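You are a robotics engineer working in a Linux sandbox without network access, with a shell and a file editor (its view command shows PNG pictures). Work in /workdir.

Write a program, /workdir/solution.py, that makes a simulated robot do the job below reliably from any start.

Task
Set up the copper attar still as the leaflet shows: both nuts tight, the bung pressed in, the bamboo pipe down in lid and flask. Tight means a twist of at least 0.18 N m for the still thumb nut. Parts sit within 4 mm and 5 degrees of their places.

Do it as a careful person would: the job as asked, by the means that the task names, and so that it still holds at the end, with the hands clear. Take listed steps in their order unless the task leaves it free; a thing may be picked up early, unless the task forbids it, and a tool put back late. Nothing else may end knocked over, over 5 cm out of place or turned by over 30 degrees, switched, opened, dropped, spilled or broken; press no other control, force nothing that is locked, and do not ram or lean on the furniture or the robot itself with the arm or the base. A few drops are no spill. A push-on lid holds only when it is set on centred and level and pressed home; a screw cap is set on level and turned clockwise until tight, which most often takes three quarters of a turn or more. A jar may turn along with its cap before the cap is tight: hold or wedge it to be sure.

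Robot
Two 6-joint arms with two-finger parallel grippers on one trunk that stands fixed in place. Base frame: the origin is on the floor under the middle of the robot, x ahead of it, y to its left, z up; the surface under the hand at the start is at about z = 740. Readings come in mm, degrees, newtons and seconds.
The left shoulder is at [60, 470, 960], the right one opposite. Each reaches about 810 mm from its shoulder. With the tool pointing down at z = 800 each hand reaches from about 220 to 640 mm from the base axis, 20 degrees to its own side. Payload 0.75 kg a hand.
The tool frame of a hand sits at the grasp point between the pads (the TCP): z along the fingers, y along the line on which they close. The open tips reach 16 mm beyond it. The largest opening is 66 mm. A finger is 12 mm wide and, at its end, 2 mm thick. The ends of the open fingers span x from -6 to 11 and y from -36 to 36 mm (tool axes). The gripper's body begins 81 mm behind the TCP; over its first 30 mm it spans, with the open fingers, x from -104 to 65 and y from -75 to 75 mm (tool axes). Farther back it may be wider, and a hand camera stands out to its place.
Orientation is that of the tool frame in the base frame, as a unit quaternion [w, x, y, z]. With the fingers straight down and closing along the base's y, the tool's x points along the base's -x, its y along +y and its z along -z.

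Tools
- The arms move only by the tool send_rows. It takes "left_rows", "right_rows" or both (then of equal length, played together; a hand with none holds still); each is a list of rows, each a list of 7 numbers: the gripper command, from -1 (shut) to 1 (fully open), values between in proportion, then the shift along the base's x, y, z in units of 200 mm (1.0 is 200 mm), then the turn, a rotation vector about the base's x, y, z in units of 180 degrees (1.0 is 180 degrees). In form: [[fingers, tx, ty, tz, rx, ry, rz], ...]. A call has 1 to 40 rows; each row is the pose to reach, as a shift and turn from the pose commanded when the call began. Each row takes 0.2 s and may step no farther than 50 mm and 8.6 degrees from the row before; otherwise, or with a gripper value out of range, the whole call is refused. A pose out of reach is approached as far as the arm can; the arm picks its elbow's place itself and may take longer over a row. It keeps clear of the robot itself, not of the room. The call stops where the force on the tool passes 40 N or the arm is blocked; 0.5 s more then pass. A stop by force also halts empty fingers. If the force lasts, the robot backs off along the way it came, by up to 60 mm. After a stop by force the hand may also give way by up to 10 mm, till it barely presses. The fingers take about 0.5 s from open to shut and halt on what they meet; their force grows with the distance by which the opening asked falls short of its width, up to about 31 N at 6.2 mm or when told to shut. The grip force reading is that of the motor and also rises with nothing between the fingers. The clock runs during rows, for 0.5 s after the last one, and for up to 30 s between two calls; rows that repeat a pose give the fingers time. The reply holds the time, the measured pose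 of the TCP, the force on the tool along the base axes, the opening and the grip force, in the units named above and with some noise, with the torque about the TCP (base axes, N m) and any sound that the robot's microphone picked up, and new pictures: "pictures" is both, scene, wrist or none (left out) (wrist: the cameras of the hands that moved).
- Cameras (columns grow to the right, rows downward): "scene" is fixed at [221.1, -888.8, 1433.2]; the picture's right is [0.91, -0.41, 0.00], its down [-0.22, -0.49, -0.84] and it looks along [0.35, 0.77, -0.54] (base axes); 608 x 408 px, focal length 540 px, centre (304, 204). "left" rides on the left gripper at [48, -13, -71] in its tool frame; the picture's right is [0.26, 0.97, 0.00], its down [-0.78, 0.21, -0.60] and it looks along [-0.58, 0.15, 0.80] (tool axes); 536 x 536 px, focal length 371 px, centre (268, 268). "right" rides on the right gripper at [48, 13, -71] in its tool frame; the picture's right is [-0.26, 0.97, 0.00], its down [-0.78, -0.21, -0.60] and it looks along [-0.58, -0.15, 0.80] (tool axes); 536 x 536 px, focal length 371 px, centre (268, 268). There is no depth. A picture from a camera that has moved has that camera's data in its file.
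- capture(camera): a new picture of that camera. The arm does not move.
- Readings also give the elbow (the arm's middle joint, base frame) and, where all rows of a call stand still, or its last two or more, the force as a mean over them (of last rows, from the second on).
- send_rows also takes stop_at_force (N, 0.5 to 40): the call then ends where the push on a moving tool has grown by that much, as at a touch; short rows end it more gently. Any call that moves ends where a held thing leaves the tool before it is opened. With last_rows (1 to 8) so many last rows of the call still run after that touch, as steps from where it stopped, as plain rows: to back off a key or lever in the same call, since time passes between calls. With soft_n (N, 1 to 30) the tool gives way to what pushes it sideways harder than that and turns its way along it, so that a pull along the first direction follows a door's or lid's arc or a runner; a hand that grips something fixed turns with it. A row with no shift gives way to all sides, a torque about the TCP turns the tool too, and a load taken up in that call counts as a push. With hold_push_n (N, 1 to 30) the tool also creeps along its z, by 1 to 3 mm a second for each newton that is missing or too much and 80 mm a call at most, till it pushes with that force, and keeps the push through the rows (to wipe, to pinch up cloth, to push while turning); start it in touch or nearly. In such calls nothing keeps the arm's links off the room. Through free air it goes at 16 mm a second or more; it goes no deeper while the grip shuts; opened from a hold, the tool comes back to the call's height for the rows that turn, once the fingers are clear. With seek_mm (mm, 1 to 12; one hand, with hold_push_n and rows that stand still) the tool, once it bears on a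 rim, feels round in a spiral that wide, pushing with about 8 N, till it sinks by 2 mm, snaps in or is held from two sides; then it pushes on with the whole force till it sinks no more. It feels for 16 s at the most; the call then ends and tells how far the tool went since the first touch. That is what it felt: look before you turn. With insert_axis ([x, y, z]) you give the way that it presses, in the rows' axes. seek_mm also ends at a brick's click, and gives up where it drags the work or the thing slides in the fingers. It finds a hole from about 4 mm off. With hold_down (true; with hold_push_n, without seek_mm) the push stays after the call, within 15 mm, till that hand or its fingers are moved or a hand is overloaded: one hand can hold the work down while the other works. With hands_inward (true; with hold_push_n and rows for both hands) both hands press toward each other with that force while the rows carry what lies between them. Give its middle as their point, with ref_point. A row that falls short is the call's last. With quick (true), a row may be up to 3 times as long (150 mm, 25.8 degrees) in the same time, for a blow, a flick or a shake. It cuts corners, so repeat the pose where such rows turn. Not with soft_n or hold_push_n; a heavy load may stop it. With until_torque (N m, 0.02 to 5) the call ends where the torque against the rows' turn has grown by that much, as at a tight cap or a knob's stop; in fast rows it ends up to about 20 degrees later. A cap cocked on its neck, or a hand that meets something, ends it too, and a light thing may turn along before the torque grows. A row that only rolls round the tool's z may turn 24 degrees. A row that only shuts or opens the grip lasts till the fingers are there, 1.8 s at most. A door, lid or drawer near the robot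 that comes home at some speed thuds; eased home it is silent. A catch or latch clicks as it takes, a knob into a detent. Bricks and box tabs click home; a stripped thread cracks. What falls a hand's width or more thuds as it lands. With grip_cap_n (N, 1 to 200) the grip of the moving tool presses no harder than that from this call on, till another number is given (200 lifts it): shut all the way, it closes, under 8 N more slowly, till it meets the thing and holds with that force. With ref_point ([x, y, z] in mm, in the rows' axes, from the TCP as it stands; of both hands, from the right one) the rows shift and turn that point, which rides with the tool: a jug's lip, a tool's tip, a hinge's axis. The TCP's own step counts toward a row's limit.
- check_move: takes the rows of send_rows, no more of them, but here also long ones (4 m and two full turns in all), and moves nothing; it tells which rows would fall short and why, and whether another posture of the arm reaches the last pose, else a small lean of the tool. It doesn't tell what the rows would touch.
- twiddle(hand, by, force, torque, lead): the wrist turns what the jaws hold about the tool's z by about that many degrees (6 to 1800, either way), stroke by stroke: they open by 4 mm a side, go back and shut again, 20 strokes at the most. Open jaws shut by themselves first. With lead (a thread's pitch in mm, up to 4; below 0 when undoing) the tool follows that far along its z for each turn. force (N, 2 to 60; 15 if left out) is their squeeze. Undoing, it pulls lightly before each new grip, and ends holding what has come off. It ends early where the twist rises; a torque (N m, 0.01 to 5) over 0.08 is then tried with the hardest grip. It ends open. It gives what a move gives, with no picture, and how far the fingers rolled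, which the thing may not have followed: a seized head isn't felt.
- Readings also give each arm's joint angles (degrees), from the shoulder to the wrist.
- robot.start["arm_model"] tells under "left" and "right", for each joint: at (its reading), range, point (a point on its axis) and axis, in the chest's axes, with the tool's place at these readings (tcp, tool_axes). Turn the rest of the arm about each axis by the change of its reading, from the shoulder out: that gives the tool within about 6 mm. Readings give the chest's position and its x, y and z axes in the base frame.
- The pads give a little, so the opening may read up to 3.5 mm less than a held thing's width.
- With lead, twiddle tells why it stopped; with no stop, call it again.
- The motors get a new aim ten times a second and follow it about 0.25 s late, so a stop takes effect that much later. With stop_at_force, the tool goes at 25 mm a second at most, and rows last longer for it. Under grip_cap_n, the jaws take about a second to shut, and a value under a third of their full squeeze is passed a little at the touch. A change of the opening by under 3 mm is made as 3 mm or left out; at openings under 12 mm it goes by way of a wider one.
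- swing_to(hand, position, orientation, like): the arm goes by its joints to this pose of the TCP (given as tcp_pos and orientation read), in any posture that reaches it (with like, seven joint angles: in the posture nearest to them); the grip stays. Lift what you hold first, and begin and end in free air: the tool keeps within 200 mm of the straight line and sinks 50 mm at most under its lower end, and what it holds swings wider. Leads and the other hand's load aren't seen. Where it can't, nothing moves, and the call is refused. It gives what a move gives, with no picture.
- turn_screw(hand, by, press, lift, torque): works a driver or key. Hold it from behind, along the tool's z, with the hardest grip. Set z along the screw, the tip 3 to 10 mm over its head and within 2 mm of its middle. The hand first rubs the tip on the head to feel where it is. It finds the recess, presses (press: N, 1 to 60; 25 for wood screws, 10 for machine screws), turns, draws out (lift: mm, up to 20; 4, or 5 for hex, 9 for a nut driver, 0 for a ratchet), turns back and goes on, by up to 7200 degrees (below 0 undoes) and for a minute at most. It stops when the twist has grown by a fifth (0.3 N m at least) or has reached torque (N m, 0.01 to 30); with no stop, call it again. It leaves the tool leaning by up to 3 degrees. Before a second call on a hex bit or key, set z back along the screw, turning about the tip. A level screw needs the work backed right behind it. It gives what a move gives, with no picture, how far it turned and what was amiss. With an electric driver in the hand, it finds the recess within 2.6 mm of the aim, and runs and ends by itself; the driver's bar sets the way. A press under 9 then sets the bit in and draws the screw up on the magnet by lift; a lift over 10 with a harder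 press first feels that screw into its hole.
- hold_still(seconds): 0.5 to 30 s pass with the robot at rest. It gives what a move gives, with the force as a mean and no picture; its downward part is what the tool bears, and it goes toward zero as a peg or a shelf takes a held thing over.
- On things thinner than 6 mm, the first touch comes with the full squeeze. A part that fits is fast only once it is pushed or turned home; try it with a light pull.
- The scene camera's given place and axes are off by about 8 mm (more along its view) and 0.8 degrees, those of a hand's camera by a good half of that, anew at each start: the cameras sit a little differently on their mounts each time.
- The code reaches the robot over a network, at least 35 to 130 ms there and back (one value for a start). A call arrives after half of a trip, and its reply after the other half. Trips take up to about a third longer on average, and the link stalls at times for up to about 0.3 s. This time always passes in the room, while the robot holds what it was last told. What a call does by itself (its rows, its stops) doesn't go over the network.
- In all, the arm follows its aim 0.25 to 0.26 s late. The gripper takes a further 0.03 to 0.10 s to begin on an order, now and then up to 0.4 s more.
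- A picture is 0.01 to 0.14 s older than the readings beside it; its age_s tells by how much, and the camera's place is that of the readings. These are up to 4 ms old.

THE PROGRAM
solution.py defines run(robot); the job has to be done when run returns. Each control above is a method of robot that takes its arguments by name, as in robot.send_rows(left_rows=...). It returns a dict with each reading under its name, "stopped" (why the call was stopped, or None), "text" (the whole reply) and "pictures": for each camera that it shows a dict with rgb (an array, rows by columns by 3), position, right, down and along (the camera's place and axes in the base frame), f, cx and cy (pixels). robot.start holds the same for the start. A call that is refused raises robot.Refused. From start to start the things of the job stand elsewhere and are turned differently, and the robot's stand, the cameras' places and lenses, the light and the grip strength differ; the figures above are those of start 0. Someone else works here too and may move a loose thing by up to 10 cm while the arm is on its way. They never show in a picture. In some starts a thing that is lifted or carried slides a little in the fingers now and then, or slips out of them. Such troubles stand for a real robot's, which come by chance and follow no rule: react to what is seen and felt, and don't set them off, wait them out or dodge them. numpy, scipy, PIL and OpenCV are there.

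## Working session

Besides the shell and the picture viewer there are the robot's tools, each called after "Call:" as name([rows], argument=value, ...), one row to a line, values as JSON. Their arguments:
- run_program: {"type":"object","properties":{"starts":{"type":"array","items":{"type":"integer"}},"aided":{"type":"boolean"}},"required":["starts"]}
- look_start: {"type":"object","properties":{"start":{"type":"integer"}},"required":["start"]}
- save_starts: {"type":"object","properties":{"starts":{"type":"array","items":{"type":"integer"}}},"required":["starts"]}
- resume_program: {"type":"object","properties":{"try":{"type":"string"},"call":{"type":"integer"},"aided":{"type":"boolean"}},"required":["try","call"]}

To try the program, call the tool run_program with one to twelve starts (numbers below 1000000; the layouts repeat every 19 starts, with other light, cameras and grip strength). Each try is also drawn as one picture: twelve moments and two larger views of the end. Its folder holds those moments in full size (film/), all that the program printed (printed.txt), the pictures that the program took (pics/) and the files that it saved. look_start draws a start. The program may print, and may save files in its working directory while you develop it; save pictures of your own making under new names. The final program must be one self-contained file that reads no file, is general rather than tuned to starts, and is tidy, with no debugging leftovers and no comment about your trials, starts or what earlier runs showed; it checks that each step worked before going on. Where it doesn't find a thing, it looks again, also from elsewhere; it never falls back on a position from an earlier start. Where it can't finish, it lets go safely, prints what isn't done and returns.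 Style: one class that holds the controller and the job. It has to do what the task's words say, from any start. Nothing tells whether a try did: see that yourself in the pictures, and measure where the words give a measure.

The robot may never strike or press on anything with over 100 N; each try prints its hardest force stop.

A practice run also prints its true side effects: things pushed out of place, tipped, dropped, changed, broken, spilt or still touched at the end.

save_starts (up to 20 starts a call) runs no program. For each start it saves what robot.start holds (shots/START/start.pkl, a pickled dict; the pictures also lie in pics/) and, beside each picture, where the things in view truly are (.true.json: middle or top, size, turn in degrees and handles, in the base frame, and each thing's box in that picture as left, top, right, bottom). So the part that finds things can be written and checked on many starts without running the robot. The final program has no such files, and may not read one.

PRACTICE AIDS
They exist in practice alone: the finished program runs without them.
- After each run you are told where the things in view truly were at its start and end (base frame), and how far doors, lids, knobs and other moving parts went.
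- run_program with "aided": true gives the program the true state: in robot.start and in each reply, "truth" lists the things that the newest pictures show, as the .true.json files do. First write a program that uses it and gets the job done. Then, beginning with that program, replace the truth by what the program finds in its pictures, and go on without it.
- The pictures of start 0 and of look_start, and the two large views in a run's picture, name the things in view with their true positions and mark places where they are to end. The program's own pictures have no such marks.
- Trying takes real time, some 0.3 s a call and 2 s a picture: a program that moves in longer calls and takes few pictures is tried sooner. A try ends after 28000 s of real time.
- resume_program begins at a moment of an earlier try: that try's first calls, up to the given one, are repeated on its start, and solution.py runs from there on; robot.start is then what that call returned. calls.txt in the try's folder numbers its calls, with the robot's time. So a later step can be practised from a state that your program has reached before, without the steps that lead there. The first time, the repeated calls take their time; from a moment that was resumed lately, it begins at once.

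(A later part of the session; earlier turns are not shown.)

View /workdir/v/m.png

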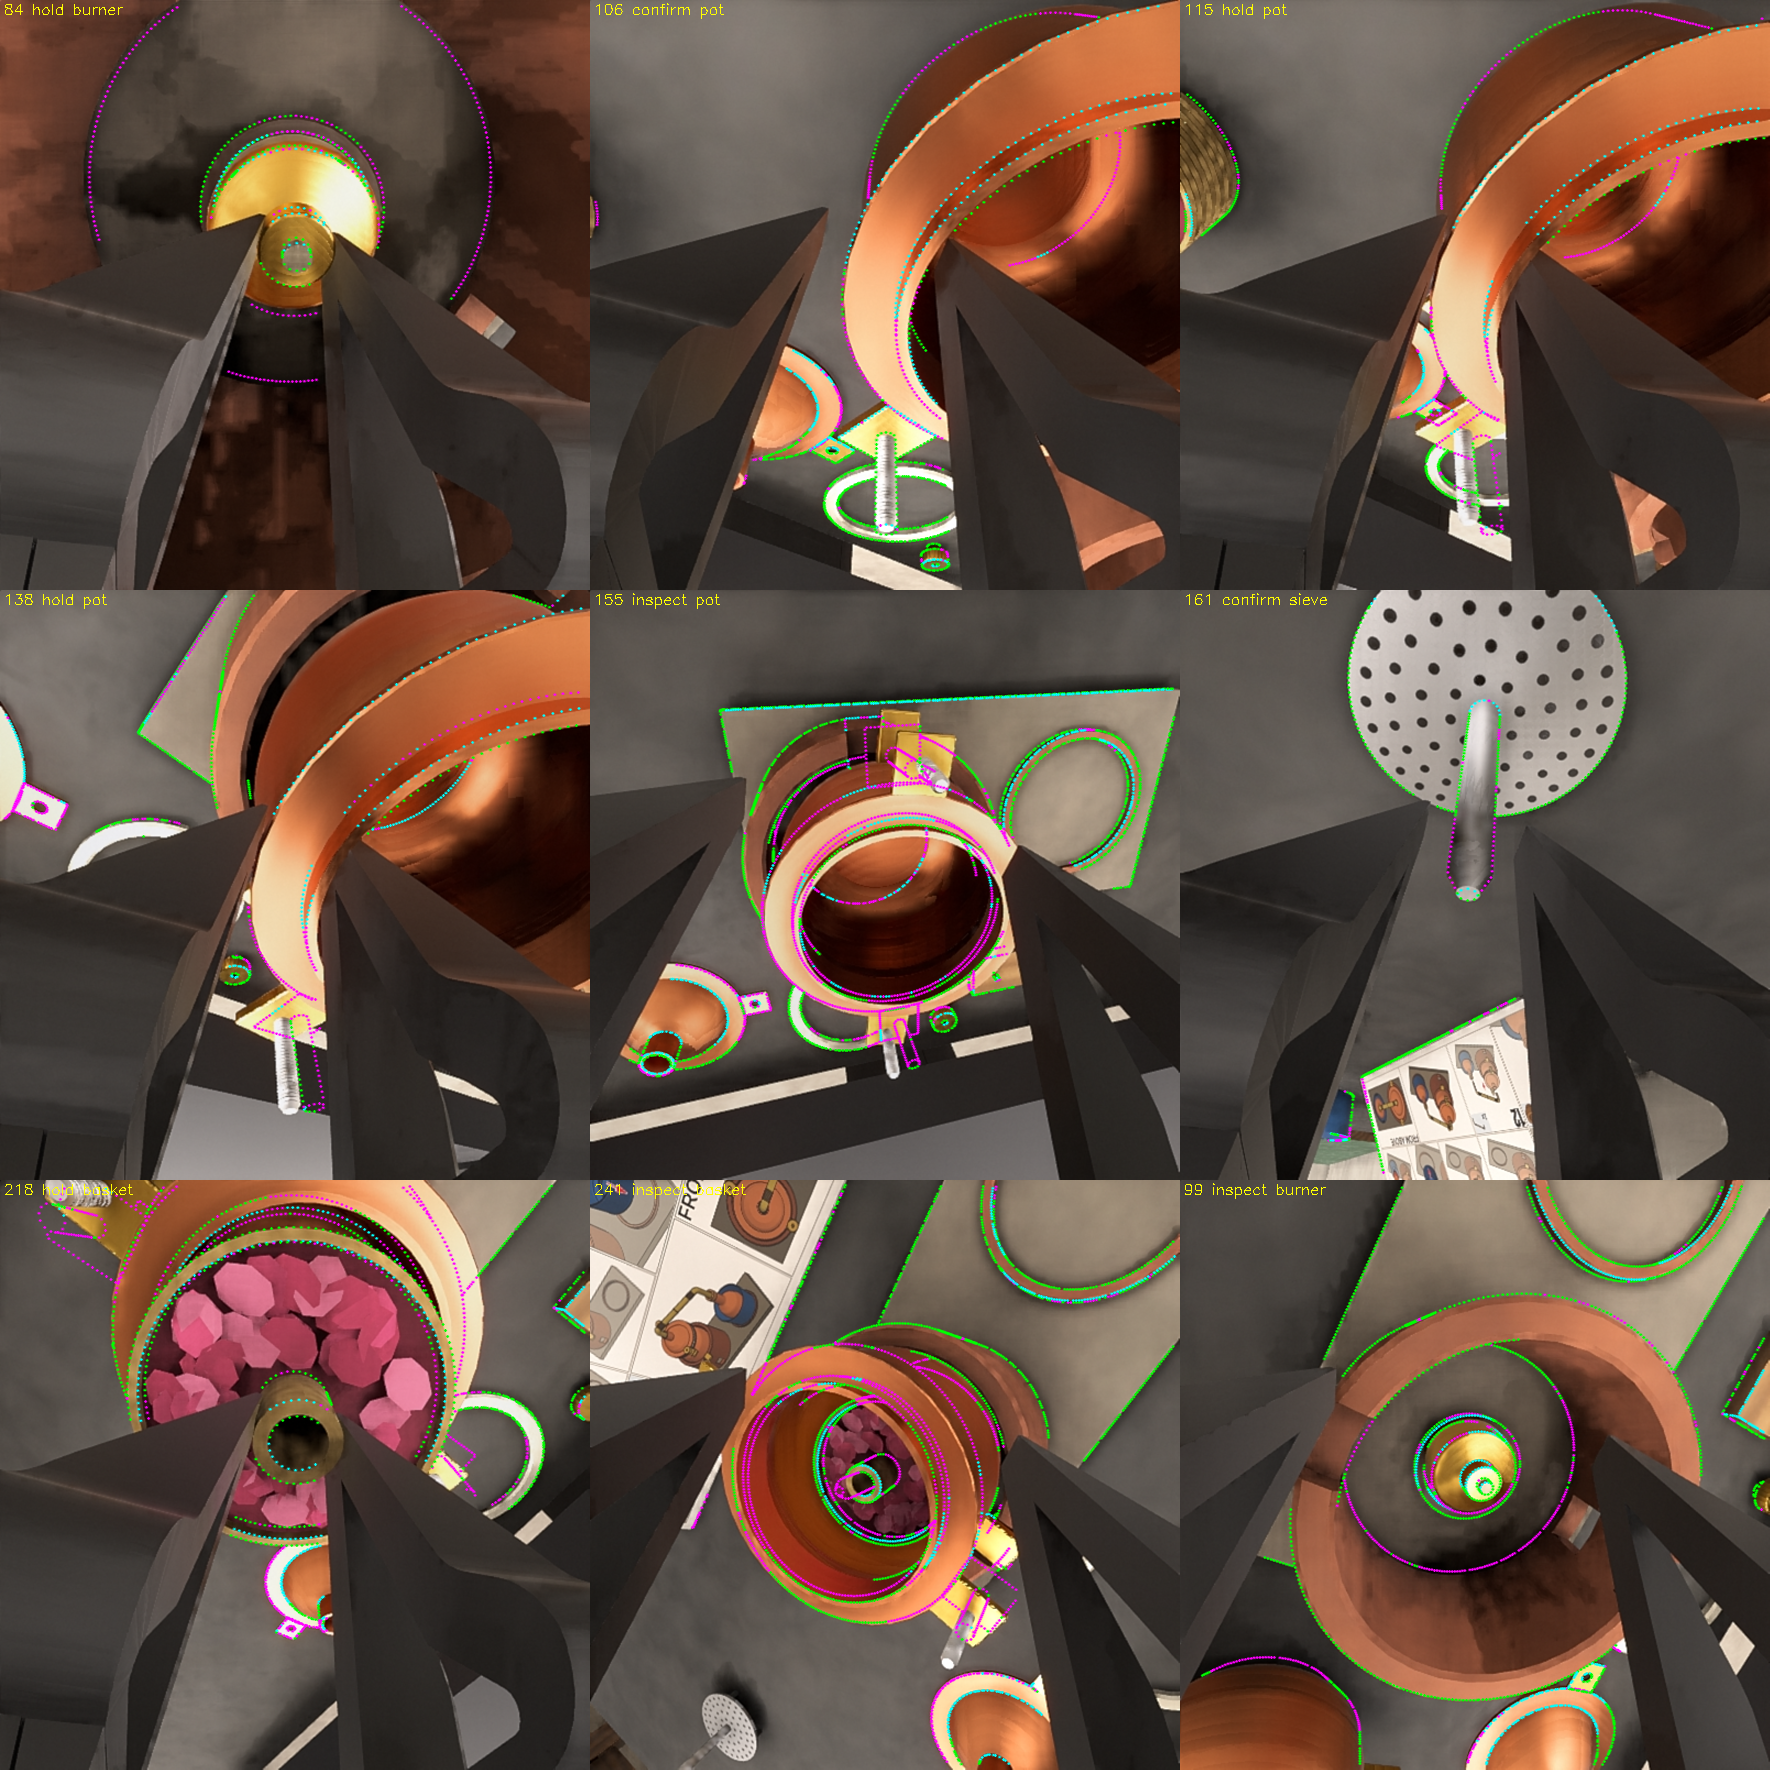

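```bash
cd /workdir && wc -l src/*.py && cat src/a_math.py src/b_parts.py
```

```text
  152 src/a_math.py
  185 src/b_parts.py
  172 src/c_pictures.py
   78 src/d_room.py
   99 src/e_job_data.py
  154 src/f_class_move.py
  299 src/g_class_see.py
  166 src/h_class_work.py
    3 src/z_run.py
 1308 total
"""Sets up the copper attar still with two arms and their hand cameras.

Lengths are in mm and angles in degrees; a pose is a 4x4 matrix in the base frame.
The arms first calibrate themselves on the parts that they see. Each part is then
found by its outline, gripped, measured in the fingers, set in its place and checked.
"""
import itertools
from types import SimpleNamespace as Record

import cv2
import numpy as np
from scipy.optimize import least_squares
from scipy.spatial.transform import Rotation

# ---------------------------------------------------------------- poses

X, Y, Z = 0, 1, 2
SAME = np.eye(4)
UP = np.array([0.0, 0.0, 1.0])
TABLE = 740.0


def shift(x=0.0, y=0.0, z=0.0):
    pose = np.eye(4)
    pose[:3, 3] = x, y, z
    return pose


def turn(axis, degrees):
    """A turn about a coordinate axis; an array of angles gives an array of poses."""
    angle = np.radians(degrees)
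    pose = np.tile(SAME, np.shape(angle) + (1, 1))
    i, j = (axis + 1) % 3, (axis + 2) % 3
    pose[..., i, i] = pose[..., j, j] = np.cos(angle)
    pose[..., j, i] = np.sin(angle)
    pose[..., i, j] = -np.sin(angle)
    return pose


def motion(six):
    """The pose for a shift and a rotation vector."""
    pose = shift(*six[:3])
    pose[:3, :3] = cv2.Rodrigues(np.radians(six[3:]))[0]
    return pose


def about(point, move):
    """The same move, with its turn made round a point."""
    return shift(*point) @ move @ shift(*np.negative(point))


def rotation_vector(pose):
    return Rotation.from_matrix(pose[..., :3, :3]).as_rotvec(degrees=True)


def difference(goal, start):
    """The shift and rotation vector, in base axes, that lead from start to goal."""
    return np.r_[goal[:3, 3] - start[:3, 3], rotation_vector(goal @ inverse(start))]


def inverse(pose):
    return np.linalg.inv(pose)


def apply(pose, points):
    return np.asarray(points, float) @ pose[:3, :3].T + pose[:3, 3]


def length(vectors):
    return np.linalg.norm(vectors, axis=-1)


def unit(vectors):
    return vectors / np.maximum(length(vectors), 1e-9)[..., None]


def lean(pose):
    return np.degrees(np.arccos(np.clip(pose[..., 2, 2], -1, 1)))


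def heading(pose):
    return np.degrees(np.arctan2(pose[1, 0] - pose[0, 1], pose[0, 0] + pose[1, 1]))


# ---------------------------------------------------------------- the arms

DOWN = turn(Y, 180)
JOINT_AXES = (Z, Y, Y, Z, Y, Z)
UPPER_ARM, ELBOW_OFFSET, FOREARM, HAND = 300.0, 60.0, 300.0, 199.7
LINKS = (SAME, shift(ELBOW_OFFSET, 0, UPPER_ARM), shift(z=FOREARM), SAME, shift(z=HAND), SAME)
JOINT_LOW = np.array([-170, -100, 27, -165, 14, -170])
JOINT_HIGH = np.array([170, 68, 172, 165, 123, 170])
# How far the readings may be off: the joints' zeros, the arm's foot, the fingers on the wrist.
ARM_ERROR_SPREAD = np.array([1, 1, 1, 3, 3, 3, 4, 4, 1.5, 0.6, 0.6, 0.1, 0.4, 0.3, 0.5, 0.1, 0.2, 0.1])


def shoulder(side):
    return np.array([60.0, 470.0 * side, 960.0])


def joint_frames(side, joints):
    """The frames of the six joints, then that of the tool."""
    frames = [shift(*shoulder(side))]
    for axis, angle, link in zip(JOINT_AXES, joints, LINKS):
        frames.append(frames[-1] @ turn(axis, angle) @ link)
    return frames


def tool_pose(side, joints):
    return joint_frames(side, joints)[-1]


def frame_screws(frame):
    """The motions, as seen at the base's origin, for a mm along and a degree round a frame's axes."""
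    axes = frame[:3, :3].T
    return np.vstack([np.c_[axes, 0 * axes], np.radians(np.c_[np.cross(frame[:3, 3], axes), axes])])


def joint_screws(side, joints):
    frames = zip(joint_frames(side, joints), JOINT_AXES)
    return np.array([frame_screws(frame)[3 + axis] for frame, axis in frames])


def joint_angles(side, pose):
    """Elbow-up joint angles for tool poses; the elbow comes out straight beyond reach."""
    wrist = pose[..., :3, 3] - HAND * pose[..., :3, 2] - shoulder(side)
    upper = np.hypot(UPPER_ARM, ELBOW_OFFSET)
    kink = np.arctan2(ELBOW_OFFSET, UPPER_ARM)
    cosine = (length(wrist) ** 2 - upper ** 2 - FOREARM ** 2) / (2 * upper * FOREARM)
    bend = np.arccos(np.clip(cosine, -1, 1))
    pitch = np.arctan2(length(wrist[..., :2]), wrist[..., 2]) - kink
    pitch = pitch - np.arctan2(FOREARM * np.sin(bend), upper + FOREARM * np.cos(bend))
    arm = np.degrees([np.arctan2(wrist[..., 1], wrist[..., 0]), pitch, bend + kink])
    rest = turn(Y, -arm[1] - arm[2]) @ turn(Z, -arm[0]) @ pose
    twist = np.degrees(np.arctan2(rest[..., 1, 2], rest[..., 0, 2]))
    roll = np.degrees(np.arctan2(rest[..., 2, 1], -rest[..., 2, 0]))
    return np.stack([*arm, twist, lean(rest), roll], axis=-1)


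def servo_lag(joints):
    """How far each joint sags under the arm's weight, and how far friction holds it back."""
    lever = np.sin(np.radians([joints[1] + 11.3, joints[1] + joints[2], sum(joints[[1, 2, 4]])]))
    sag = np.array([0, lever @ (0.93, 1.08, 0.42) - 0.5, 0.63, 0, 0.3 * lever[2], 0])
    return sag, np.array([0.25, 0.44 + 0.46 * lever[0], 0.5, 0.15, 0.15, 0.4])


def reach_pose(side, swing, radius, height, tilt, yaw):
    """A tool pose in the arm's own terms: swung inward, tilted outward, turned about itself."""
    base = shift(*shoulder(side)[:2]) @ turn(Z, -side * swing) @ shift(radius, 0, height)
    return base @ turn(Y, -tilt) @ turn(Z, side * yaw) @ DOWN


# ---------------------------------------------------------------- the parts

COPPER, WOOD, YELLOW, PINK, BLUE, PALE, GREY, ANY = (1 << bit for bit in range(8))
EDGE_STEP = 1.5
THIN = 4.0


def spaced(extent):
    """Fractions that put points along an edge of this extent."""
    count = max(1, int(extent / EDGE_STEP))
    return (np.arange(count)[:, None] + 0.5) / count


def edge_rows(points, tangent, face_a, face_b):
    return np.stack(np.broadcast_arrays(points, tangent, face_a, face_b), axis=1)


def turned(colour, profile, at=SAME):
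    """A body of revolution; its (r, z) profile runs out along the bottom and up the outside."""
    starts = np.array(profile, float)
    ends = np.roll(starts, -1, axis=0)
    along, extent = unit(ends - starts), length(ends - starts)
    faces = np.c_[along[:, 1], -along[:, 0]]
    edges, flanks = [], []
    for i, (radius, height) in enumerate(starts):
        under_thin_plate = faces[i - 1, 1] < -0.9 and faces[i, 0] > 0.99 and extent[i] < THIN
        if radius > 0 and not under_thin_plate:
            angle = 2 * np.pi * spaced(2 * np.pi * radius)
            out = np.c_[np.cos(angle), np.sin(angle), 0 * angle]
            sides = (out * face[0] + UP * face[1] for face in faces[[i - 1, i]])
            edges.append(edge_rows(out * radius + UP * height, np.cross(UP, out), *sides))
        if faces[i, 0] > 0.05:
            points = starts[i] + spaced(extent[i]) * (ends[i] - starts[i])
            flanks += [np.r_[point, faces[i]] for point in points]
    walls = [(a, b) for a, b in zip(starts, ends) if a[0] + b[0] > 0]
    return Record(colour=colour, at=at, edges=np.vstack(edges), flanks=np.array(flanks), walls=walls)


def tube(colour, inner, outer, bottom, top, at=SAME):
    return turned(colour, [(inner, bottom), (outer, bottom), (outer, top), (inner, top)], at)


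def block(colour, x, y, z, at=SAME):
    bounds, axes, edges = np.sort(np.array([x, y, z], float)), np.eye(3), []
    size = bounds[:, 1] - bounds[:, 0]
    for axis, i, j in itertools.product(range(3), (0, 1), (0, 1)):
        u, v = (axis + 1) % 3, (axis + 2) % 3
        points = bounds[:, 0] + size * (spaced(size[axis]) * axes[axis] + i * axes[u] + j * axes[v])
        if size[Z] >= THIN or points[0, Z] > bounds[Z, 1] - 0.01:
            edges.append(edge_rows(points, axes[axis], axes[u] * (2 * i - 1), axes[v] * (2 * j - 1)))
    return Record(colour=colour, at=at, edges=np.vstack(edges), walls=None, bounds=bounds)


def solid(period, *pieces):
    """A part made of pieces; it looks the same after a turn by period (0: any turn)."""
    edges = np.vstack([p.edges @ p.at[:3, :3].T + np.outer([1, 0, 0, 0], p.at[:3, 3]) for p in pieces])
    colours = np.concatenate([np.full(len(p.edges), p.colour, np.uint8) for p in pieces])
    points = edges[:, 0]
    middle = (points.min(axis=0) + points.max(axis=0)) / 2
    return Record(period=period, pieces=pieces, edges=edges, colours=colours, points=points,
                  sharp=(edges[:, 2] * edges[:, 3]).sum(axis=1) < 0.65,
                  middle=middle, radius=length(points - middle).max())


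def cane(start, end, cut_off=False):
    """A length of bamboo between two (x, z) points, with round ends unless its start is cut off."""
    run = np.subtract(end, start)
    cap = np.array([(0, -8), (4, -6.9), (6.9, -4), (8, 0)])
    profile = np.vstack([[(0, 0), (8, 0)] if cut_off else cap, cap[::-1] * (1, -1) + (0, length(run))])
    return turned(YELLOW, profile, shift(start[0], 0, start[1]) @ turn(Y, np.degrees(np.arctan2(*run))))


FIRE_X, TUB_X, STUD_Y, LEG_X = -85.0, 90.0, 73.0, 87.5
BOTH = (1, -1)
SHAPES = dict(
    stove=solid(
        360, block(ANY, (-170, 170), (-85, 85), (0, 14)),
        turned(COPPER, [(63, 14), (76, 14), (76, 93), (74, 95), (65, 95), (63, 93)], shift(FIRE_X)),
        tube(ANY, 24, 28, 14, 19.5, shift(FIRE_X)), tube(COPPER, 54, 60, 14, 20.5, shift(TUB_X))),
    leaflet=solid(
        360, block(PALE, (-210, 210), (0, 299), (-2, 0), shift(0, -96, 1) @ turn(X, 62))),
    pot=solid(
        180, turned(COPPER, [(0, 0), (46, 0), (57.7, 20), (57.7, 60), (48.5, 82), (48.5, 90), (62, 90),
                             (62, 93), (49, 93), (49, 99.6), (46, 99.6), (46, 82), (55, 60), (55, 20),
                             (45, 3), (0, 3)]),
        *(tube(PALE | GREY, 0, 3, 93.2, 121, shift(y=s * STUD_Y)) for s in BOTH),
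        *(block(YELLOW, (-11, 11), (61 * s, 84 * s), (90, 93.2)) for s in BOTH),
        *(block(YELLOW | WOOD | COPPER, (-10, 10), (57 * s, 82 * s), (30, 33)) for s in BOTH)),
    lid=solid(
        180, turned(COPPER, [(10.5, 0), (62, 0), (62, 3), (46.8, 3), (41, 12.6), (27, 25), (13, 29.7),
                             (13, 52), (10.5, 52)]),
        *(block(YELLOW, (-11, 11), (61 * s, 85.5 * s), (0, 3)) for s in BOTH),
        *(tube(YELLOW, 0, 4, 2.9, 3.05, shift(y=s * STUD_Y)) for s in BOTH)),
    tub=solid(0, turned(BLUE, [(0, 0), (51.4, 0), (60, 64), (56.7, 64), (48.7, 4), (30, 4), (30, 10.5),
                               (27, 10.5), (27, 4), (0, 4)])),
    flask=solid(0, turned(COPPER, [(0, 0), (23, 0), (34, 18), (42, 41), (36, 65), (14.6, 88), (14.6, 121),
                                   (17, 122), (17, 125), (11.1, 125), (11.1, 88), (0, 88)])),
    basket=solid(
        0, tube(YELLOW | WOOD, 37.6, 40, 0, 42), tube(YELLOW | WOOD, 6.1, 9.5, 0, 60),
        tube(PINK, 9.5, 37.6, 33, 36)),
    ring=solid(0, turned(PALE, [(52.5, 0), (58.7, 0), (61, 2.3), (61, 5.7), (58.7, 8), (52.5, 8),
                                (50.2, 5.7), (50.2, 2.3)])),
    rack=solid(
        360, block(WOOD, (-110, 110), (-25, 25), (0, 10)),
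        block(WOOD, (-18, 18), (-18, 18), (10, 84), shift(-LEG_X)),
        block(WOOD, (-18, 18), (-18, 18), (10, 27.5), shift(LEG_X))),
    pipe=solid(
        360, cane((-LEG_X, 56), (-LEG_X, 98), True), cane((-LEG_X, 98), (-77.5, 106.1)),
        cane((-77.5, 106.1), (80, 77)), cane((80, 77), (LEG_X, 68)), cane((LEG_X, 0), (LEG_X, 68), True)),
    sieve=solid(0, turned(PALE, [(0, 18), (42.3, 18), (42.3, 20), (4.8, 20), (4.8, 85), (2, 91), (0, 91)])),
    holder=solid(
        180, block(WOOD, (-50, 50), (-22, 22), (0, 12)),
        *(tube(ANY, 0, 2, 12, 20, shift(28 * s)) for s in BOTH)),
    burner=solid(
        0, turned(YELLOW, [(0, 0), (22, 0), (21.5, 16.7), (8.5, 20.4), (8.5, 29.2), (0, 29.2)]),
        tube(ANY, 0, 3.1, 29.2, 34)),
    bung=solid(0, turned(WOOD, [(8.8, 0), (10.5, 0), (11, 12), (17, 12), (17, 24), (10.4, 24), (8.8, 21)])),
    nut=solid(0, turned(YELLOW, [(2.9, 0), (6.2, 0), (6.2, 7), (12.6, 7), (12.6, 16), (2.9, 16)])))


def shape_of(name):
    return SHAPES[name.split()[0]]


def wall_distances(walls, origin, ray):
    """For each wall of a turned piece, how far the rays go till they cross it (nan: never)."""
    rr, ro, oo = ((a[:, :2] * b[:, :2]).sum(axis=1) for a, b in ((ray, ray), (ray, origin), (origin, origin)))
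    for (r0, z0), (r1, z1) in walls:
        if z0 == z1:
            way = (z0 - origin[:, Z]) / ray[:, Z]
            square = oo + 2 * way * ro + way * way * rr
            yield np.where((square - r0 * r0) * (square - r1 * r1) < 0, way, np.nan)
            continue
        slope = (r1 - r0) / (z1 - z0)
        radius, growth = r0 + slope * (origin[:, Z] - z0), slope * ray[:, Z]
        a, b, c = rr - growth ** 2, ro - radius * growth, oo - radius ** 2
        root = np.sqrt(b * b - a * c)
        for way in ((-b - root) / a, (-b + root) / a):
            height = origin[:, Z] + way * ray[:, Z]
            yield np.where((height - z0) * (height - z1) < 0, way, np.nan)


def first_hit(thing, origins, rays, skin=0.4):
    """How far unit rays go till they meet a thing."""
    ways = np.full(len(origins), np.inf)
    to_middle = apply(thing.pose, thing.shape.middle) - origins
    ahead = np.maximum((to_middle * rays).sum(axis=1), 0)
    near = np.flatnonzero(length(to_middle) ** 2 - ahead ** 2 < thing.shape.radius ** 2)
    for piece in thing.shape.pieces if len(near) else ():
        frame = thing.pose @ piece.at
        origin, ray = (origins[near] - frame[:3, 3]) @ frame[:3, :3], rays[near] @ frame[:3, :3]
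        with np.errstate(all="ignore"):
            if piece.walls:
                hits = np.array(list(wall_distances(piece.walls, origin, ray)))
            else:
                slabs = (piece.bounds.T[:, None] - origin) / ray
                hits = np.array([slabs.min(axis=0).max(axis=1), slabs.max(axis=0).min(axis=1)])
                hits[:, ~(hits[0] < hits[1])] = np.nan
            ways[near] = np.minimum(ways[near], np.where(hits > skin, hits, np.inf).min(axis=0))
    return ways


def outline(shape, eye):
    """The edges that show from an eye: points, tangents, outward directions, colours, silhouette flags."""
    points, tangents, face_a, face_b = shape.edges.transpose(1, 0, 2)
    front_a, front_b = ((face * (eye - points)).sum(axis=1) > 0 for face in (face_a, face_b))
    rim = front_a != front_b
    keep = rim | (shape.sharp & front_a)
    found = [(points[keep], tangents[keep], (face_a + face_b)[keep], shape.colours[keep], rim[keep])]
    for piece, side in itertools.product(shape.pieces, BOTH):
        if not piece.walls:
            continue
        local = apply(inverse(piece.at), eye)
        r, z, out_r, out_z = piece.flanks.T
        cosine = (r + out_z * (z - local[Z]) / out_r) / max(length(local[:2]), 1e-6)
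        keep = abs(cosine) < 0.97
        angle = np.arctan2(local[Y], local[X]) + side * np.arccos(np.clip(cosine, -1, 1))
        radial = np.c_[np.cos(angle), np.sin(angle)]
        at, along, out = (np.c_[radial * a[:, None], b][keep] @ piece.at[:3, :3].T
                          for a, b in ((r, z), (-out_z, out_r), (out_r, out_z)))
        found.append((at + piece.at[:3, 3], along, out,
                      np.full(len(at), piece.colour, np.uint8), np.ones(len(at), bool)))
    return [np.concatenate(column) for column in zip(*found)]
```

```bash
cd /workdir && cat src/c_pictures.py src/d_room.py src/e_job_data.py
```

```text
# ---------------------------------------------------------------- pictures

# Cross-sections of a finger: z, then its extent in x and, from the pad outward, in y.
FINGER = ((16, -2, 8, 0, 2), (-20, -14.7, 15.4, 3.5, 17.7), (-34, -19.6, 23, 4.9, 27), (-50, -24, 23, 6.5, 32))
FINGER_EDGES = (((7.93, 1.96, 16), (0.206, 0.435, -1), np.arange(2, 30, 1.0)),
                ((-1.92, 0, 16), (-0.352, 0.098, -1), np.arange(2, 48, 1.5)),
                ((-1.92, 0, 16), (1, 0, 0), np.arange(1.5, 9, 1.0)))
# The map of the table on which things are searched for.
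VOTE_CELL, VOTE_PAD = 4.0, 70
VOTE_CORNER, VOTE_CELLS = np.array([140.0, -720.0]), (200, 360)


def camera_pose(picture):
    pose = shift(*picture["position"])
    axes = np.c_[picture["right"], picture["down"], picture["along"]]
    pose[:3, :3] = Rotation.from_matrix(axes).as_matrix()
    return pose


def project(lens, points):
    return points[..., :2] / np.maximum(points[..., 2:], 1) * lens[0] + lens[1:]


def edge_normals(lens, points, tangents):
    along = unit(project(lens, points + 0.1 * tangents) - project(lens, points))
    return np.c_[-along[:, 1], along[:, 0]]


def sample(image, pixels, mode=cv2.INTER_NEAREST):
    return cv2.remap(image, pixels.astype(np.float32), None, mode)


def table_grey(samples):
    """The table's colour, from samples of which most show it."""
    plain = np.ptp(samples, axis=1) < 0.3 * samples.max(axis=1)
    return np.median(samples[plain], axis=0)


def colour_flags(rgb, grey):
    """The colour names that fit each pixel, with the table's grey as the reference."""
    balanced = cv2.GaussianBlur((rgb / grey).astype(np.float32), (0, 0), 0.8)
    hue, saturation, value = cv2.split(cv2.cvtColor(balanced, cv2.COLOR_RGB2HSV))
    flags = np.full(hue.shape, ANY, np.uint8)
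    for flag, low, high, least in ((COPPER, 4, 28, 0.35), (WOOD, 24, 38, 0.28), (YELLOW, 35, 62, 0.28),
                                   (PINK, 315, 360, 0.25), (BLUE, 190, 240, 0.35)):
        flags[(hue > low) & (hue < high) & (saturation > least) & (value > 0.3)] |= flag
    flags[(saturation < 0.22) & (value > 1.25)] |= PALE
    flags[(saturation < 0.22) & (value <= 1.25)] |= GREY
    flags[(rgb[..., 0] > 247) & (rgb[..., 1] > 235)] |= YELLOW  # brass glints white
    return flags


def find_edges(image, pixels, normals, reach, least, flags=None, colours=None):
    """Along each normal, the offset of the likeliest edge, and whether there is one."""
    steps = np.arange(-reach - 3, reach + 3.01, 0.5)
    lines = pixels[:, None] + normals[:, None] * steps[:, None]
    aside = 1.5 * np.c_[normals[:, 1], -normals[:, 0]][:, None]
    profile = sum(sample(image, lines + k * aside, cv2.INTER_LINEAR) for k in (-1, 0, 1)) / 3
    slope = length(profile[:, 6:-4] - profile[:, 4:-6])
    before, here, after, steps = slope[:, :-2], slope[:, 1:-1], slope[:, 2:], steps[6:-6]
    peak = (here >= before) & (here > after) & (here > least)
    if flags is not None:
        tinted = (sample(flags, lines) & colours[:, None]) > 0
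        peak &= tinted[:, 2:-10] | tinted[:, 10:-2]
    score = peak * np.minimum(here, 40) ** 0.7 * np.exp(-0.5 * (steps / (0.55 * reach)) ** 2)
    best = np.arange(len(score)), score.argmax(axis=1)
    between = (before - after)[best] / np.minimum((before - 2 * here + after)[best], -1e-6)
    return np.where(peak[best], steps[best[1]] + between / 4, 0), peak[best]


def contrast(inside, outside, colours):
    """+1 where a colour ends at an outline, -1 where it begins, 0 where that can't be seen."""
    known = (inside > 0) & (outside > 0)
    return (((inside & colours) > 0).astype(np.int8) - ((outside & colours) > 0)) * known


def best_shift(flags, seen, reach):
    """The shift in the picture that lays a silhouette on its colours, and how well it lies."""
    use = np.flatnonzero(seen.rim & (seen.colours != ANY))
    if len(use) < 8:
        return np.zeros(2), 0.0
    use = use[::1 + len(use) // 70]
    steps = np.linspace(-reach, reach, 1 + 2 * min(int(reach), 18))
    shifts = np.stack(np.meshgrid(steps, steps), axis=-1).reshape(-1, 2)
    pixels, score = seen.pixels[use, None] + shifts, 0
    for width in (2, 3 + reach / 15):
        across = width * seen.normals[use, None]
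        sides = sample(flags, pixels - across), sample(flags, pixels + across)
        score = score + contrast(*sides, seen.colours[use, None]).mean(axis=0) / 2
    return shifts[score.argmax()], score.max()


def colour_layer(views, cameras, colour, height):
    """A padded map of a level plane: in what share of the pictures each spot shows a colour."""
    corner = VOTE_CORNER - VOTE_CELL * VOTE_PAD
    plane = np.array([[0, VOTE_CELL, corner[X]], [VOTE_CELL, 0, corner[Y]], [0, 0, height], [0, 0, 1]])
    rows, columns = np.add(VOTE_CELLS, 2 * VOTE_PAD)
    votes, voters = np.zeros((2, rows, columns), np.uint8)
    for view, camera in zip(views, cameras):
        focal, across, down = view.lens
        warp = np.array([[focal, 0, across], [0, focal, down], [0, 0, 1]]) @ camera[:3] @ plane
        flags = cv2.warpPerspective(view.flags, warp, (columns, rows), flags=cv2.WARP_INVERSE_MAP)
        flags *= warp[2, 0] * np.arange(columns) > -warp[2, 1] * np.arange(rows)[:, None] - warp[2, 2]
        votes += (flags & colour) > 0
        voters += flags > 0
    return votes / (voters + np.float32(0.7))


def plan_marks(shape, pose):
    """Along a thing's silhouette from above: colour, height, and the map cells just in and outside."""
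    points, _, outward, colours, rim = outline(shape, apply(inverse(pose), UP * 5000))
    points, outward = apply(pose, points), unit((outward @ pose[:3, :3].T)[:, :2])
    use = np.flatnonzero(rim & (colours != ANY))
    use = use[::1 + len(use) // 150]
    beside = np.c_[points[use, :2] + 3 * outward[use], np.full(len(use), -50)]
    upward = np.broadcast_to(unit(UP + 1e-4), beside.shape)
    coloured = Record(**{**vars(shape), "pieces": [piece for piece in shape.pieces if piece.colour != ANY]})
    use = use[np.isinf(first_hit(Record(shape=coloured, pose=pose), beside, upward))]
    inside, outside = (np.round((points[use, :2] + way * outward[use]) / VOTE_CELL).astype(int) + VOTE_PAD
                       for way in (-3, 6))
    return list(zip(colours[use], np.round(points[use, Z] / 8) * 8, inside, outside))


def robust_step(slopes, offsets, weights, state, tolerance):
    """A least-squares step that ignores stray offsets and keeps the state near zero."""
    step = np.zeros(len(state))
    for width in (4 * tolerance, 2 * tolerance, tolerance, tolerance):
        weighted = slopes.T * (weights / (1 + ((offsets - slopes @ step) / width) ** 2))
        step = np.linalg.solve(weighted @ slopes + np.eye(len(state)), weighted @ offsets - state)
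    return step


def finger_mask(mount, view):
    mask = np.zeros(view.rgb.shape[:2], np.uint8)
    for side, sections in itertools.product(BOTH, zip(FINGER, FINGER[1:])):
        corners = [(x, side * (y + view.gap / 2), z) for z, x0, x1, y0, y1 in sections
                   for x in (x0, x1) for y in (y0, y1)]
        pixels = project(view.lens, apply(inverse(mount), corners))
        cv2.fillConvexPoly(mask, cv2.convexHull(pixels.round().astype(np.int32)), 1)
    return cv2.dilate(mask, np.ones((11, 11), np.uint8)) > 0


def fit_mount(views, nominal):
    """Where a camera sits on its hand, from the fingers' edges; also the share of edges that fit."""
    lens, error = views[0].lens, np.zeros(6)

    def from_tool(six):
        return inverse(nominal @ motion(six))

    def misfit(six, points, targets, normals):
        across = ((project(lens, apply(from_tool(six), points)) - targets) * normals).sum(axis=1)
        return np.r_[across, six[:3] / 4, six[3:] / 0.4]

    for reach in (70, 40, 20, 10, 5, 3):
        matches, tried = [], 0
        for view in views:
            image = np.maximum(view.rgb, 60 if reach > 3 else 0).astype(np.float32)
            image = np.pad(cv2.GaussianBlur(image, (0, 0), 0.7), ((80, 80), (80, 80), (0, 0)), "edge")
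            for side, (start, along, steps) in itertools.product(BOTH, FINGER_EDGES):
                points = (start + np.outer(steps, along) + (0, view.gap / 2, 0)) * (1, side, 1)
                local = apply(from_tool(error), points)
                pixels, normals = project(lens, local), edge_normals(lens, local, local[1] - local[0])
                offsets, found = find_edges(image, pixels + 80, normals, reach, 25)
                inside = (pixels > 2).all(axis=1) & (pixels < len(view.rgb) - 3).all(axis=1)
                matches.append([a[found & inside] for a in (points, pixels + normals * offsets[:, None], normals)])
                tried += inside.sum()
        matches = [np.vstack(column) for column in zip(*matches)]
        result = least_squares(misfit, error, loss="soft_l1", f_scale=max(0.5, reach / 8), args=matches)
        error = result.x
    return nominal @ motion(error), (abs(result.fun[:-6]) < 0.7).sum() / tried


# ---------------------------------------------------------------- free room

CELL = 2.0
MAP_CORNER, MAP_CELLS = np.array([-100.0, -900.0]), np.array([560, 900])
MARGINS = (0, 2, 4, 6, 10, 16)


def box_points(x, y, z, step):
    """Points all over a box's surface."""
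    ticks = [np.linspace(low, high, 2 + int((high - low) / step)) for low, high in (x, y, z)]
    grid = np.stack(np.meshgrid(*ticks, indexing="ij"), axis=-1)
    surface = np.ones(grid.shape[:3], bool)
    surface[1:-1, 1:-1, 1:-1] = False
    return grid[surface]


def body_points(side):
    """The gripper's rail, motor, camera and wrist, in the tool frame."""
    boxes = (((-35, 35), (-75, 75), (-111, -81)), ((-95, -35), (-42, 42), (-140, -89)),
             ((-106, -95), (-42, 42), (-140, -100)), ((35, 70), (-13 * side - 24, -13 * side + 24), (-111, -66)),
             ((-42, 42), (-42, 42), (-240, -111)))
    return np.vstack([box_points(*box, 12) for box in boxes])


def finger_points(gap):
    points = []
    for z in (16, 13, 10, 6, 2, -3, -8, -14, -20, -27, -34, -42, -50, -60, -70):
        x0, x1, y0, y1 = (np.interp(-z, *np.array([(-s[0], s[k]) for s in FINGER]).T) for k in (1, 2, 3, 4))
        points += itertools.product(np.linspace(x0, x1, 4), (y0 + gap / 2, y1 + gap / 2), [z])
    return np.vstack([points, np.multiply(points, (1, -1, 1))])


def map_cells(points):
    cells = np.clip(((points[..., :2] - MAP_CORNER) / CELL + 0.5).astype(int), 0, MAP_CELLS - 1)
    return cells[..., 0], cells[..., 1]


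def height_maps(things):
    """The height of everything on the table, widened by each of the margins."""
    heights = np.full(MAP_CELLS, TABLE, np.float32)
    for side in BOTH:
        cv2.circle(heights, [int(c) for c in map_cells(shoulder(side))[::-1]], int(85 / CELL), TABLE + 160, -1)
    for thing in things:
        points = apply(thing.pose, thing.shape.points)
        ticks = [CELL * np.arange(points[:, k].min() // CELL, points[:, k].max() / CELL) for k in (X, Y)]
        tops = np.stack(np.meshgrid(*ticks, TABLE + 500), axis=-1).reshape(-1, 3)
        tops[:, Z] -= first_hit(thing, tops, np.broadcast_to(unit(np.array([1e-4, 1e-4, -1])), tops.shape))
        points = np.vstack([points, tops])
        np.maximum.at(heights, map_cells(points), points[:, Z])
    kernels = (cv2.getStructuringElement(cv2.MORPH_ELLIPSE, (2 * int(m / CELL) + 1,) * 2) for m in MARGINS)
    return [cv2.dilate(heights, kernel) for kernel in kernels]


def carried(poses, points):
    """Points of the tool frame at each of several tool poses."""
    return points @ poses[:, :3, :3].transpose(0, 2, 1) + poses[:, None, :3, 3]


def clearance(maps, clouds, upward=True):
    """For each cloud of points, the widest margin that it keeps (-2: it touches something)."""
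    cells, kept = map_cells(clouds), np.full(len(clouds), -2)
    for margin, heights in zip(MARGINS, maps):
        kept[(clouds[..., Z] > heights[cells] + margin * upward).all(axis=1)] = margin
    return kept


def forearm_points(poses, joints):
    """Points along the underside of the forearm, for each pose."""
    frames = turn(Z, joints[:, 0]) @ turn(Y, joints[:, 1] + joints[:, 2])
    frames[:, :3, 3] = poses[:, :3, 3] - HAND * poses[:, :3, 2]
    return carried(frames, np.array([(35, y, -z) for y in (-30, -10, 10, 30) for z in range(40, 300, 20)]))


def joint_room(joints):
    """How far the joints stay from the nearest of their limits."""
    return np.minimum(joints - JOINT_LOW, JOINT_HIGH - joints).min(axis=-1)


# ---------------------------------------------------------------- the job

# Arm poses, as reach_pose takes them.
PARKED = (-10, 270, 1090, 0, 0)
FACING_WALL = ((0, 540, 1080, 52, 0), (12, 520, 1130, 58, 0), (-12, 520, 1130, 58, 0))
SURVEY = ((0, 520, 1120, 20, -150), (30, 480, 960, 25, -150), (10, 460, 1120, 20, -130),
          (-15, 240, 1080, -15, -60), (10, 260, 1060, -15, 20), (60, 220, 1120, -10, 10),
          (50, 400, 960, 0, -20), (70, 420, 1080, -15, 70), (50, 560, 1040, 40, 120),
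          (10, 600, 1100, 35, 150))
LANDMARKS = ("stove", "lid", "pot", "tub", "flask", "basket", "ring")
NUTS = ("nut 1", "nut 2")
STANDS_AT = {"pipe": (12,), "nut 1": (0, 10), "nut 2": (0, 10)}

# The share of an outline that has to agree with the pictures.
SEEN, SURE = 0.45, 0.7

# How freely a fit may shift and turn a thing, along and about x, y and z.
SLIDING = np.array([60, 60, 0, 0, 0, 30.0])
TUMBLING = np.array([20, 20, 10, 40, 40, 40.0])
IN_FINGERS = np.array([3, 1, 3, 5, 10, 4.0])
IN_SEAT = np.array([4, 4, 4, 4, 4, 4.0])
CAMERA_DRIFT = np.array([1, 1, 0.7, 0.15, 0.15, 0.15])


def grip(tips, width, x=0.0, y=0.0, roll=0.0, spare=7.0, cost=0.0, every=10):
    """A place to hold a part: the height of the fingertips on it, and its width between them."""
    return Record(at=shift(x, y, tips) @ turn(X, roll), width=width, opening=width + 2 * spare, cost=cost, every=every)


GRIPS = dict(
    burner=[grip(8, 43.5, spare=5), grip(21.5, 17, cost=2)],
    pot=[grip(82, 15, y=54 * s) for s in BOTH],
    sieve=[grip(68, 9.6)],
    basket=[grip(45, 19)],
    ring=[grip(1.5, 10.8, y=55.6 * s, spare=5) for s in BOTH],
    lid=[grip(35, 26)],
    nut=[grip(7.5, 25.5, spare=5)],
    tub=[grip(44, 3.2, y=55.7 * s, roll=-7.5 * s) for s in BOTH],
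    flask=[grip(98, 29.5, spare=9)],
    bung=[grip(13.5, 34, spare=6)],
    pipe=[grip(81, 16, x=8, every=180)])
GRIP_TILTS = np.arange(-70, 71, 5)
GRIP_YAWS = np.arange(0, 360, 10)


def seat(base, at, *gates, push=0.0):
    """Where a part belongs on another; gates are the heights over that place at which it has to thread in."""
    return Record(base=base, at=at, gates=gates, push=push)


# The leaflet's steps, in their order.
SEATS = {
    "burner": seat("stove", shift(FIRE_X, 0, 14), 6),
    "pot": seat("stove", shift(FIRE_X, 0, 53), 42, 12),
    "sieve": seat("pot", shift(z=3), 97),
    "basket": seat("sieve", shift(z=20), 77),
    "ring": seat("pot", shift(z=93), 7),
    "lid": seat("pot", shift(z=101), 20),
    "nut 1": seat("pot", shift(0, STUD_Y, 104), 17),
    "nut 2": seat("pot", shift(0, -STUD_Y, 104), 17),
    "tub": seat("stove", shift(TUB_X, 0, 14), 7),
    "flask": seat("tub", shift(z=4), 7),
    "bung": seat("flask", shift(z=113), 12, push=30),
    "pipe": seat("stove", shift(2.5, 0, 135), 20)}


class Trouble(Exception):
    """A step has gone wrong in a way that calls for a new look and another go."""


def grasps_of(name):
    """Every way to hold a part, by grip, tilt and yaw: the tool's pose on the part, and a cost."""
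    alone = shift(500, 0, TABLE + 300)
    maps = height_maps([Record(shape=shape_of(name), pose=alone)])
    poses, costs = [], []
    for hold, tilt in itertools.product(GRIPS[name.split()[0]], GRIP_TILTS):
        slant = np.radians(min(abs(tilt), 60))
        pad = shift(z=3 * np.cos(slant) + 5.5 * np.sin(slant))
        poses.append(turn(Z, GRIP_YAWS) @ hold.at @ pad @ turn(Y, -tilt) @ DOWN @ shift(-3, 0, -13))
        costs.append(np.where(GRIP_YAWS % hold.every, np.inf, hold.cost)
                     + crowding(maps, alone @ poses[-1], body_points(0), hold.opening))
    layout = (-1, len(GRIP_TILTS), len(GRIP_YAWS))
    return np.reshape(poses, layout + (4, 4)), np.reshape(costs, layout)


def crowding(maps, poses, body, opening):
    """A cost for how near the hand comes to things at each pose."""
    for_body = {-2: np.inf, 0: 30, 2: 10, 4: 4, 6: 1.5, 10: 0.5, 16: 0}
    for_fingers = {-2: np.inf, 0: 8, 2: 3, 4: 1, 6: 0.4, 10: 0.1, 16: 0}
    margins = zip(clearance(maps, carried(poses, body)), clearance(maps, carried(poses, finger_points(opening)), False))
    return np.array([for_body[a] + for_fingers[b] for a, b in margins])


def best_by_symmetry(costs, period):
    """For each grasp, the least cost among those that the part's symmetry makes the same."""
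    step = max(period // 10, 1)
    return np.min([np.roll(costs, k, axis=-1) for k in range(0, len(GRIP_YAWS), step)], axis=0)
```

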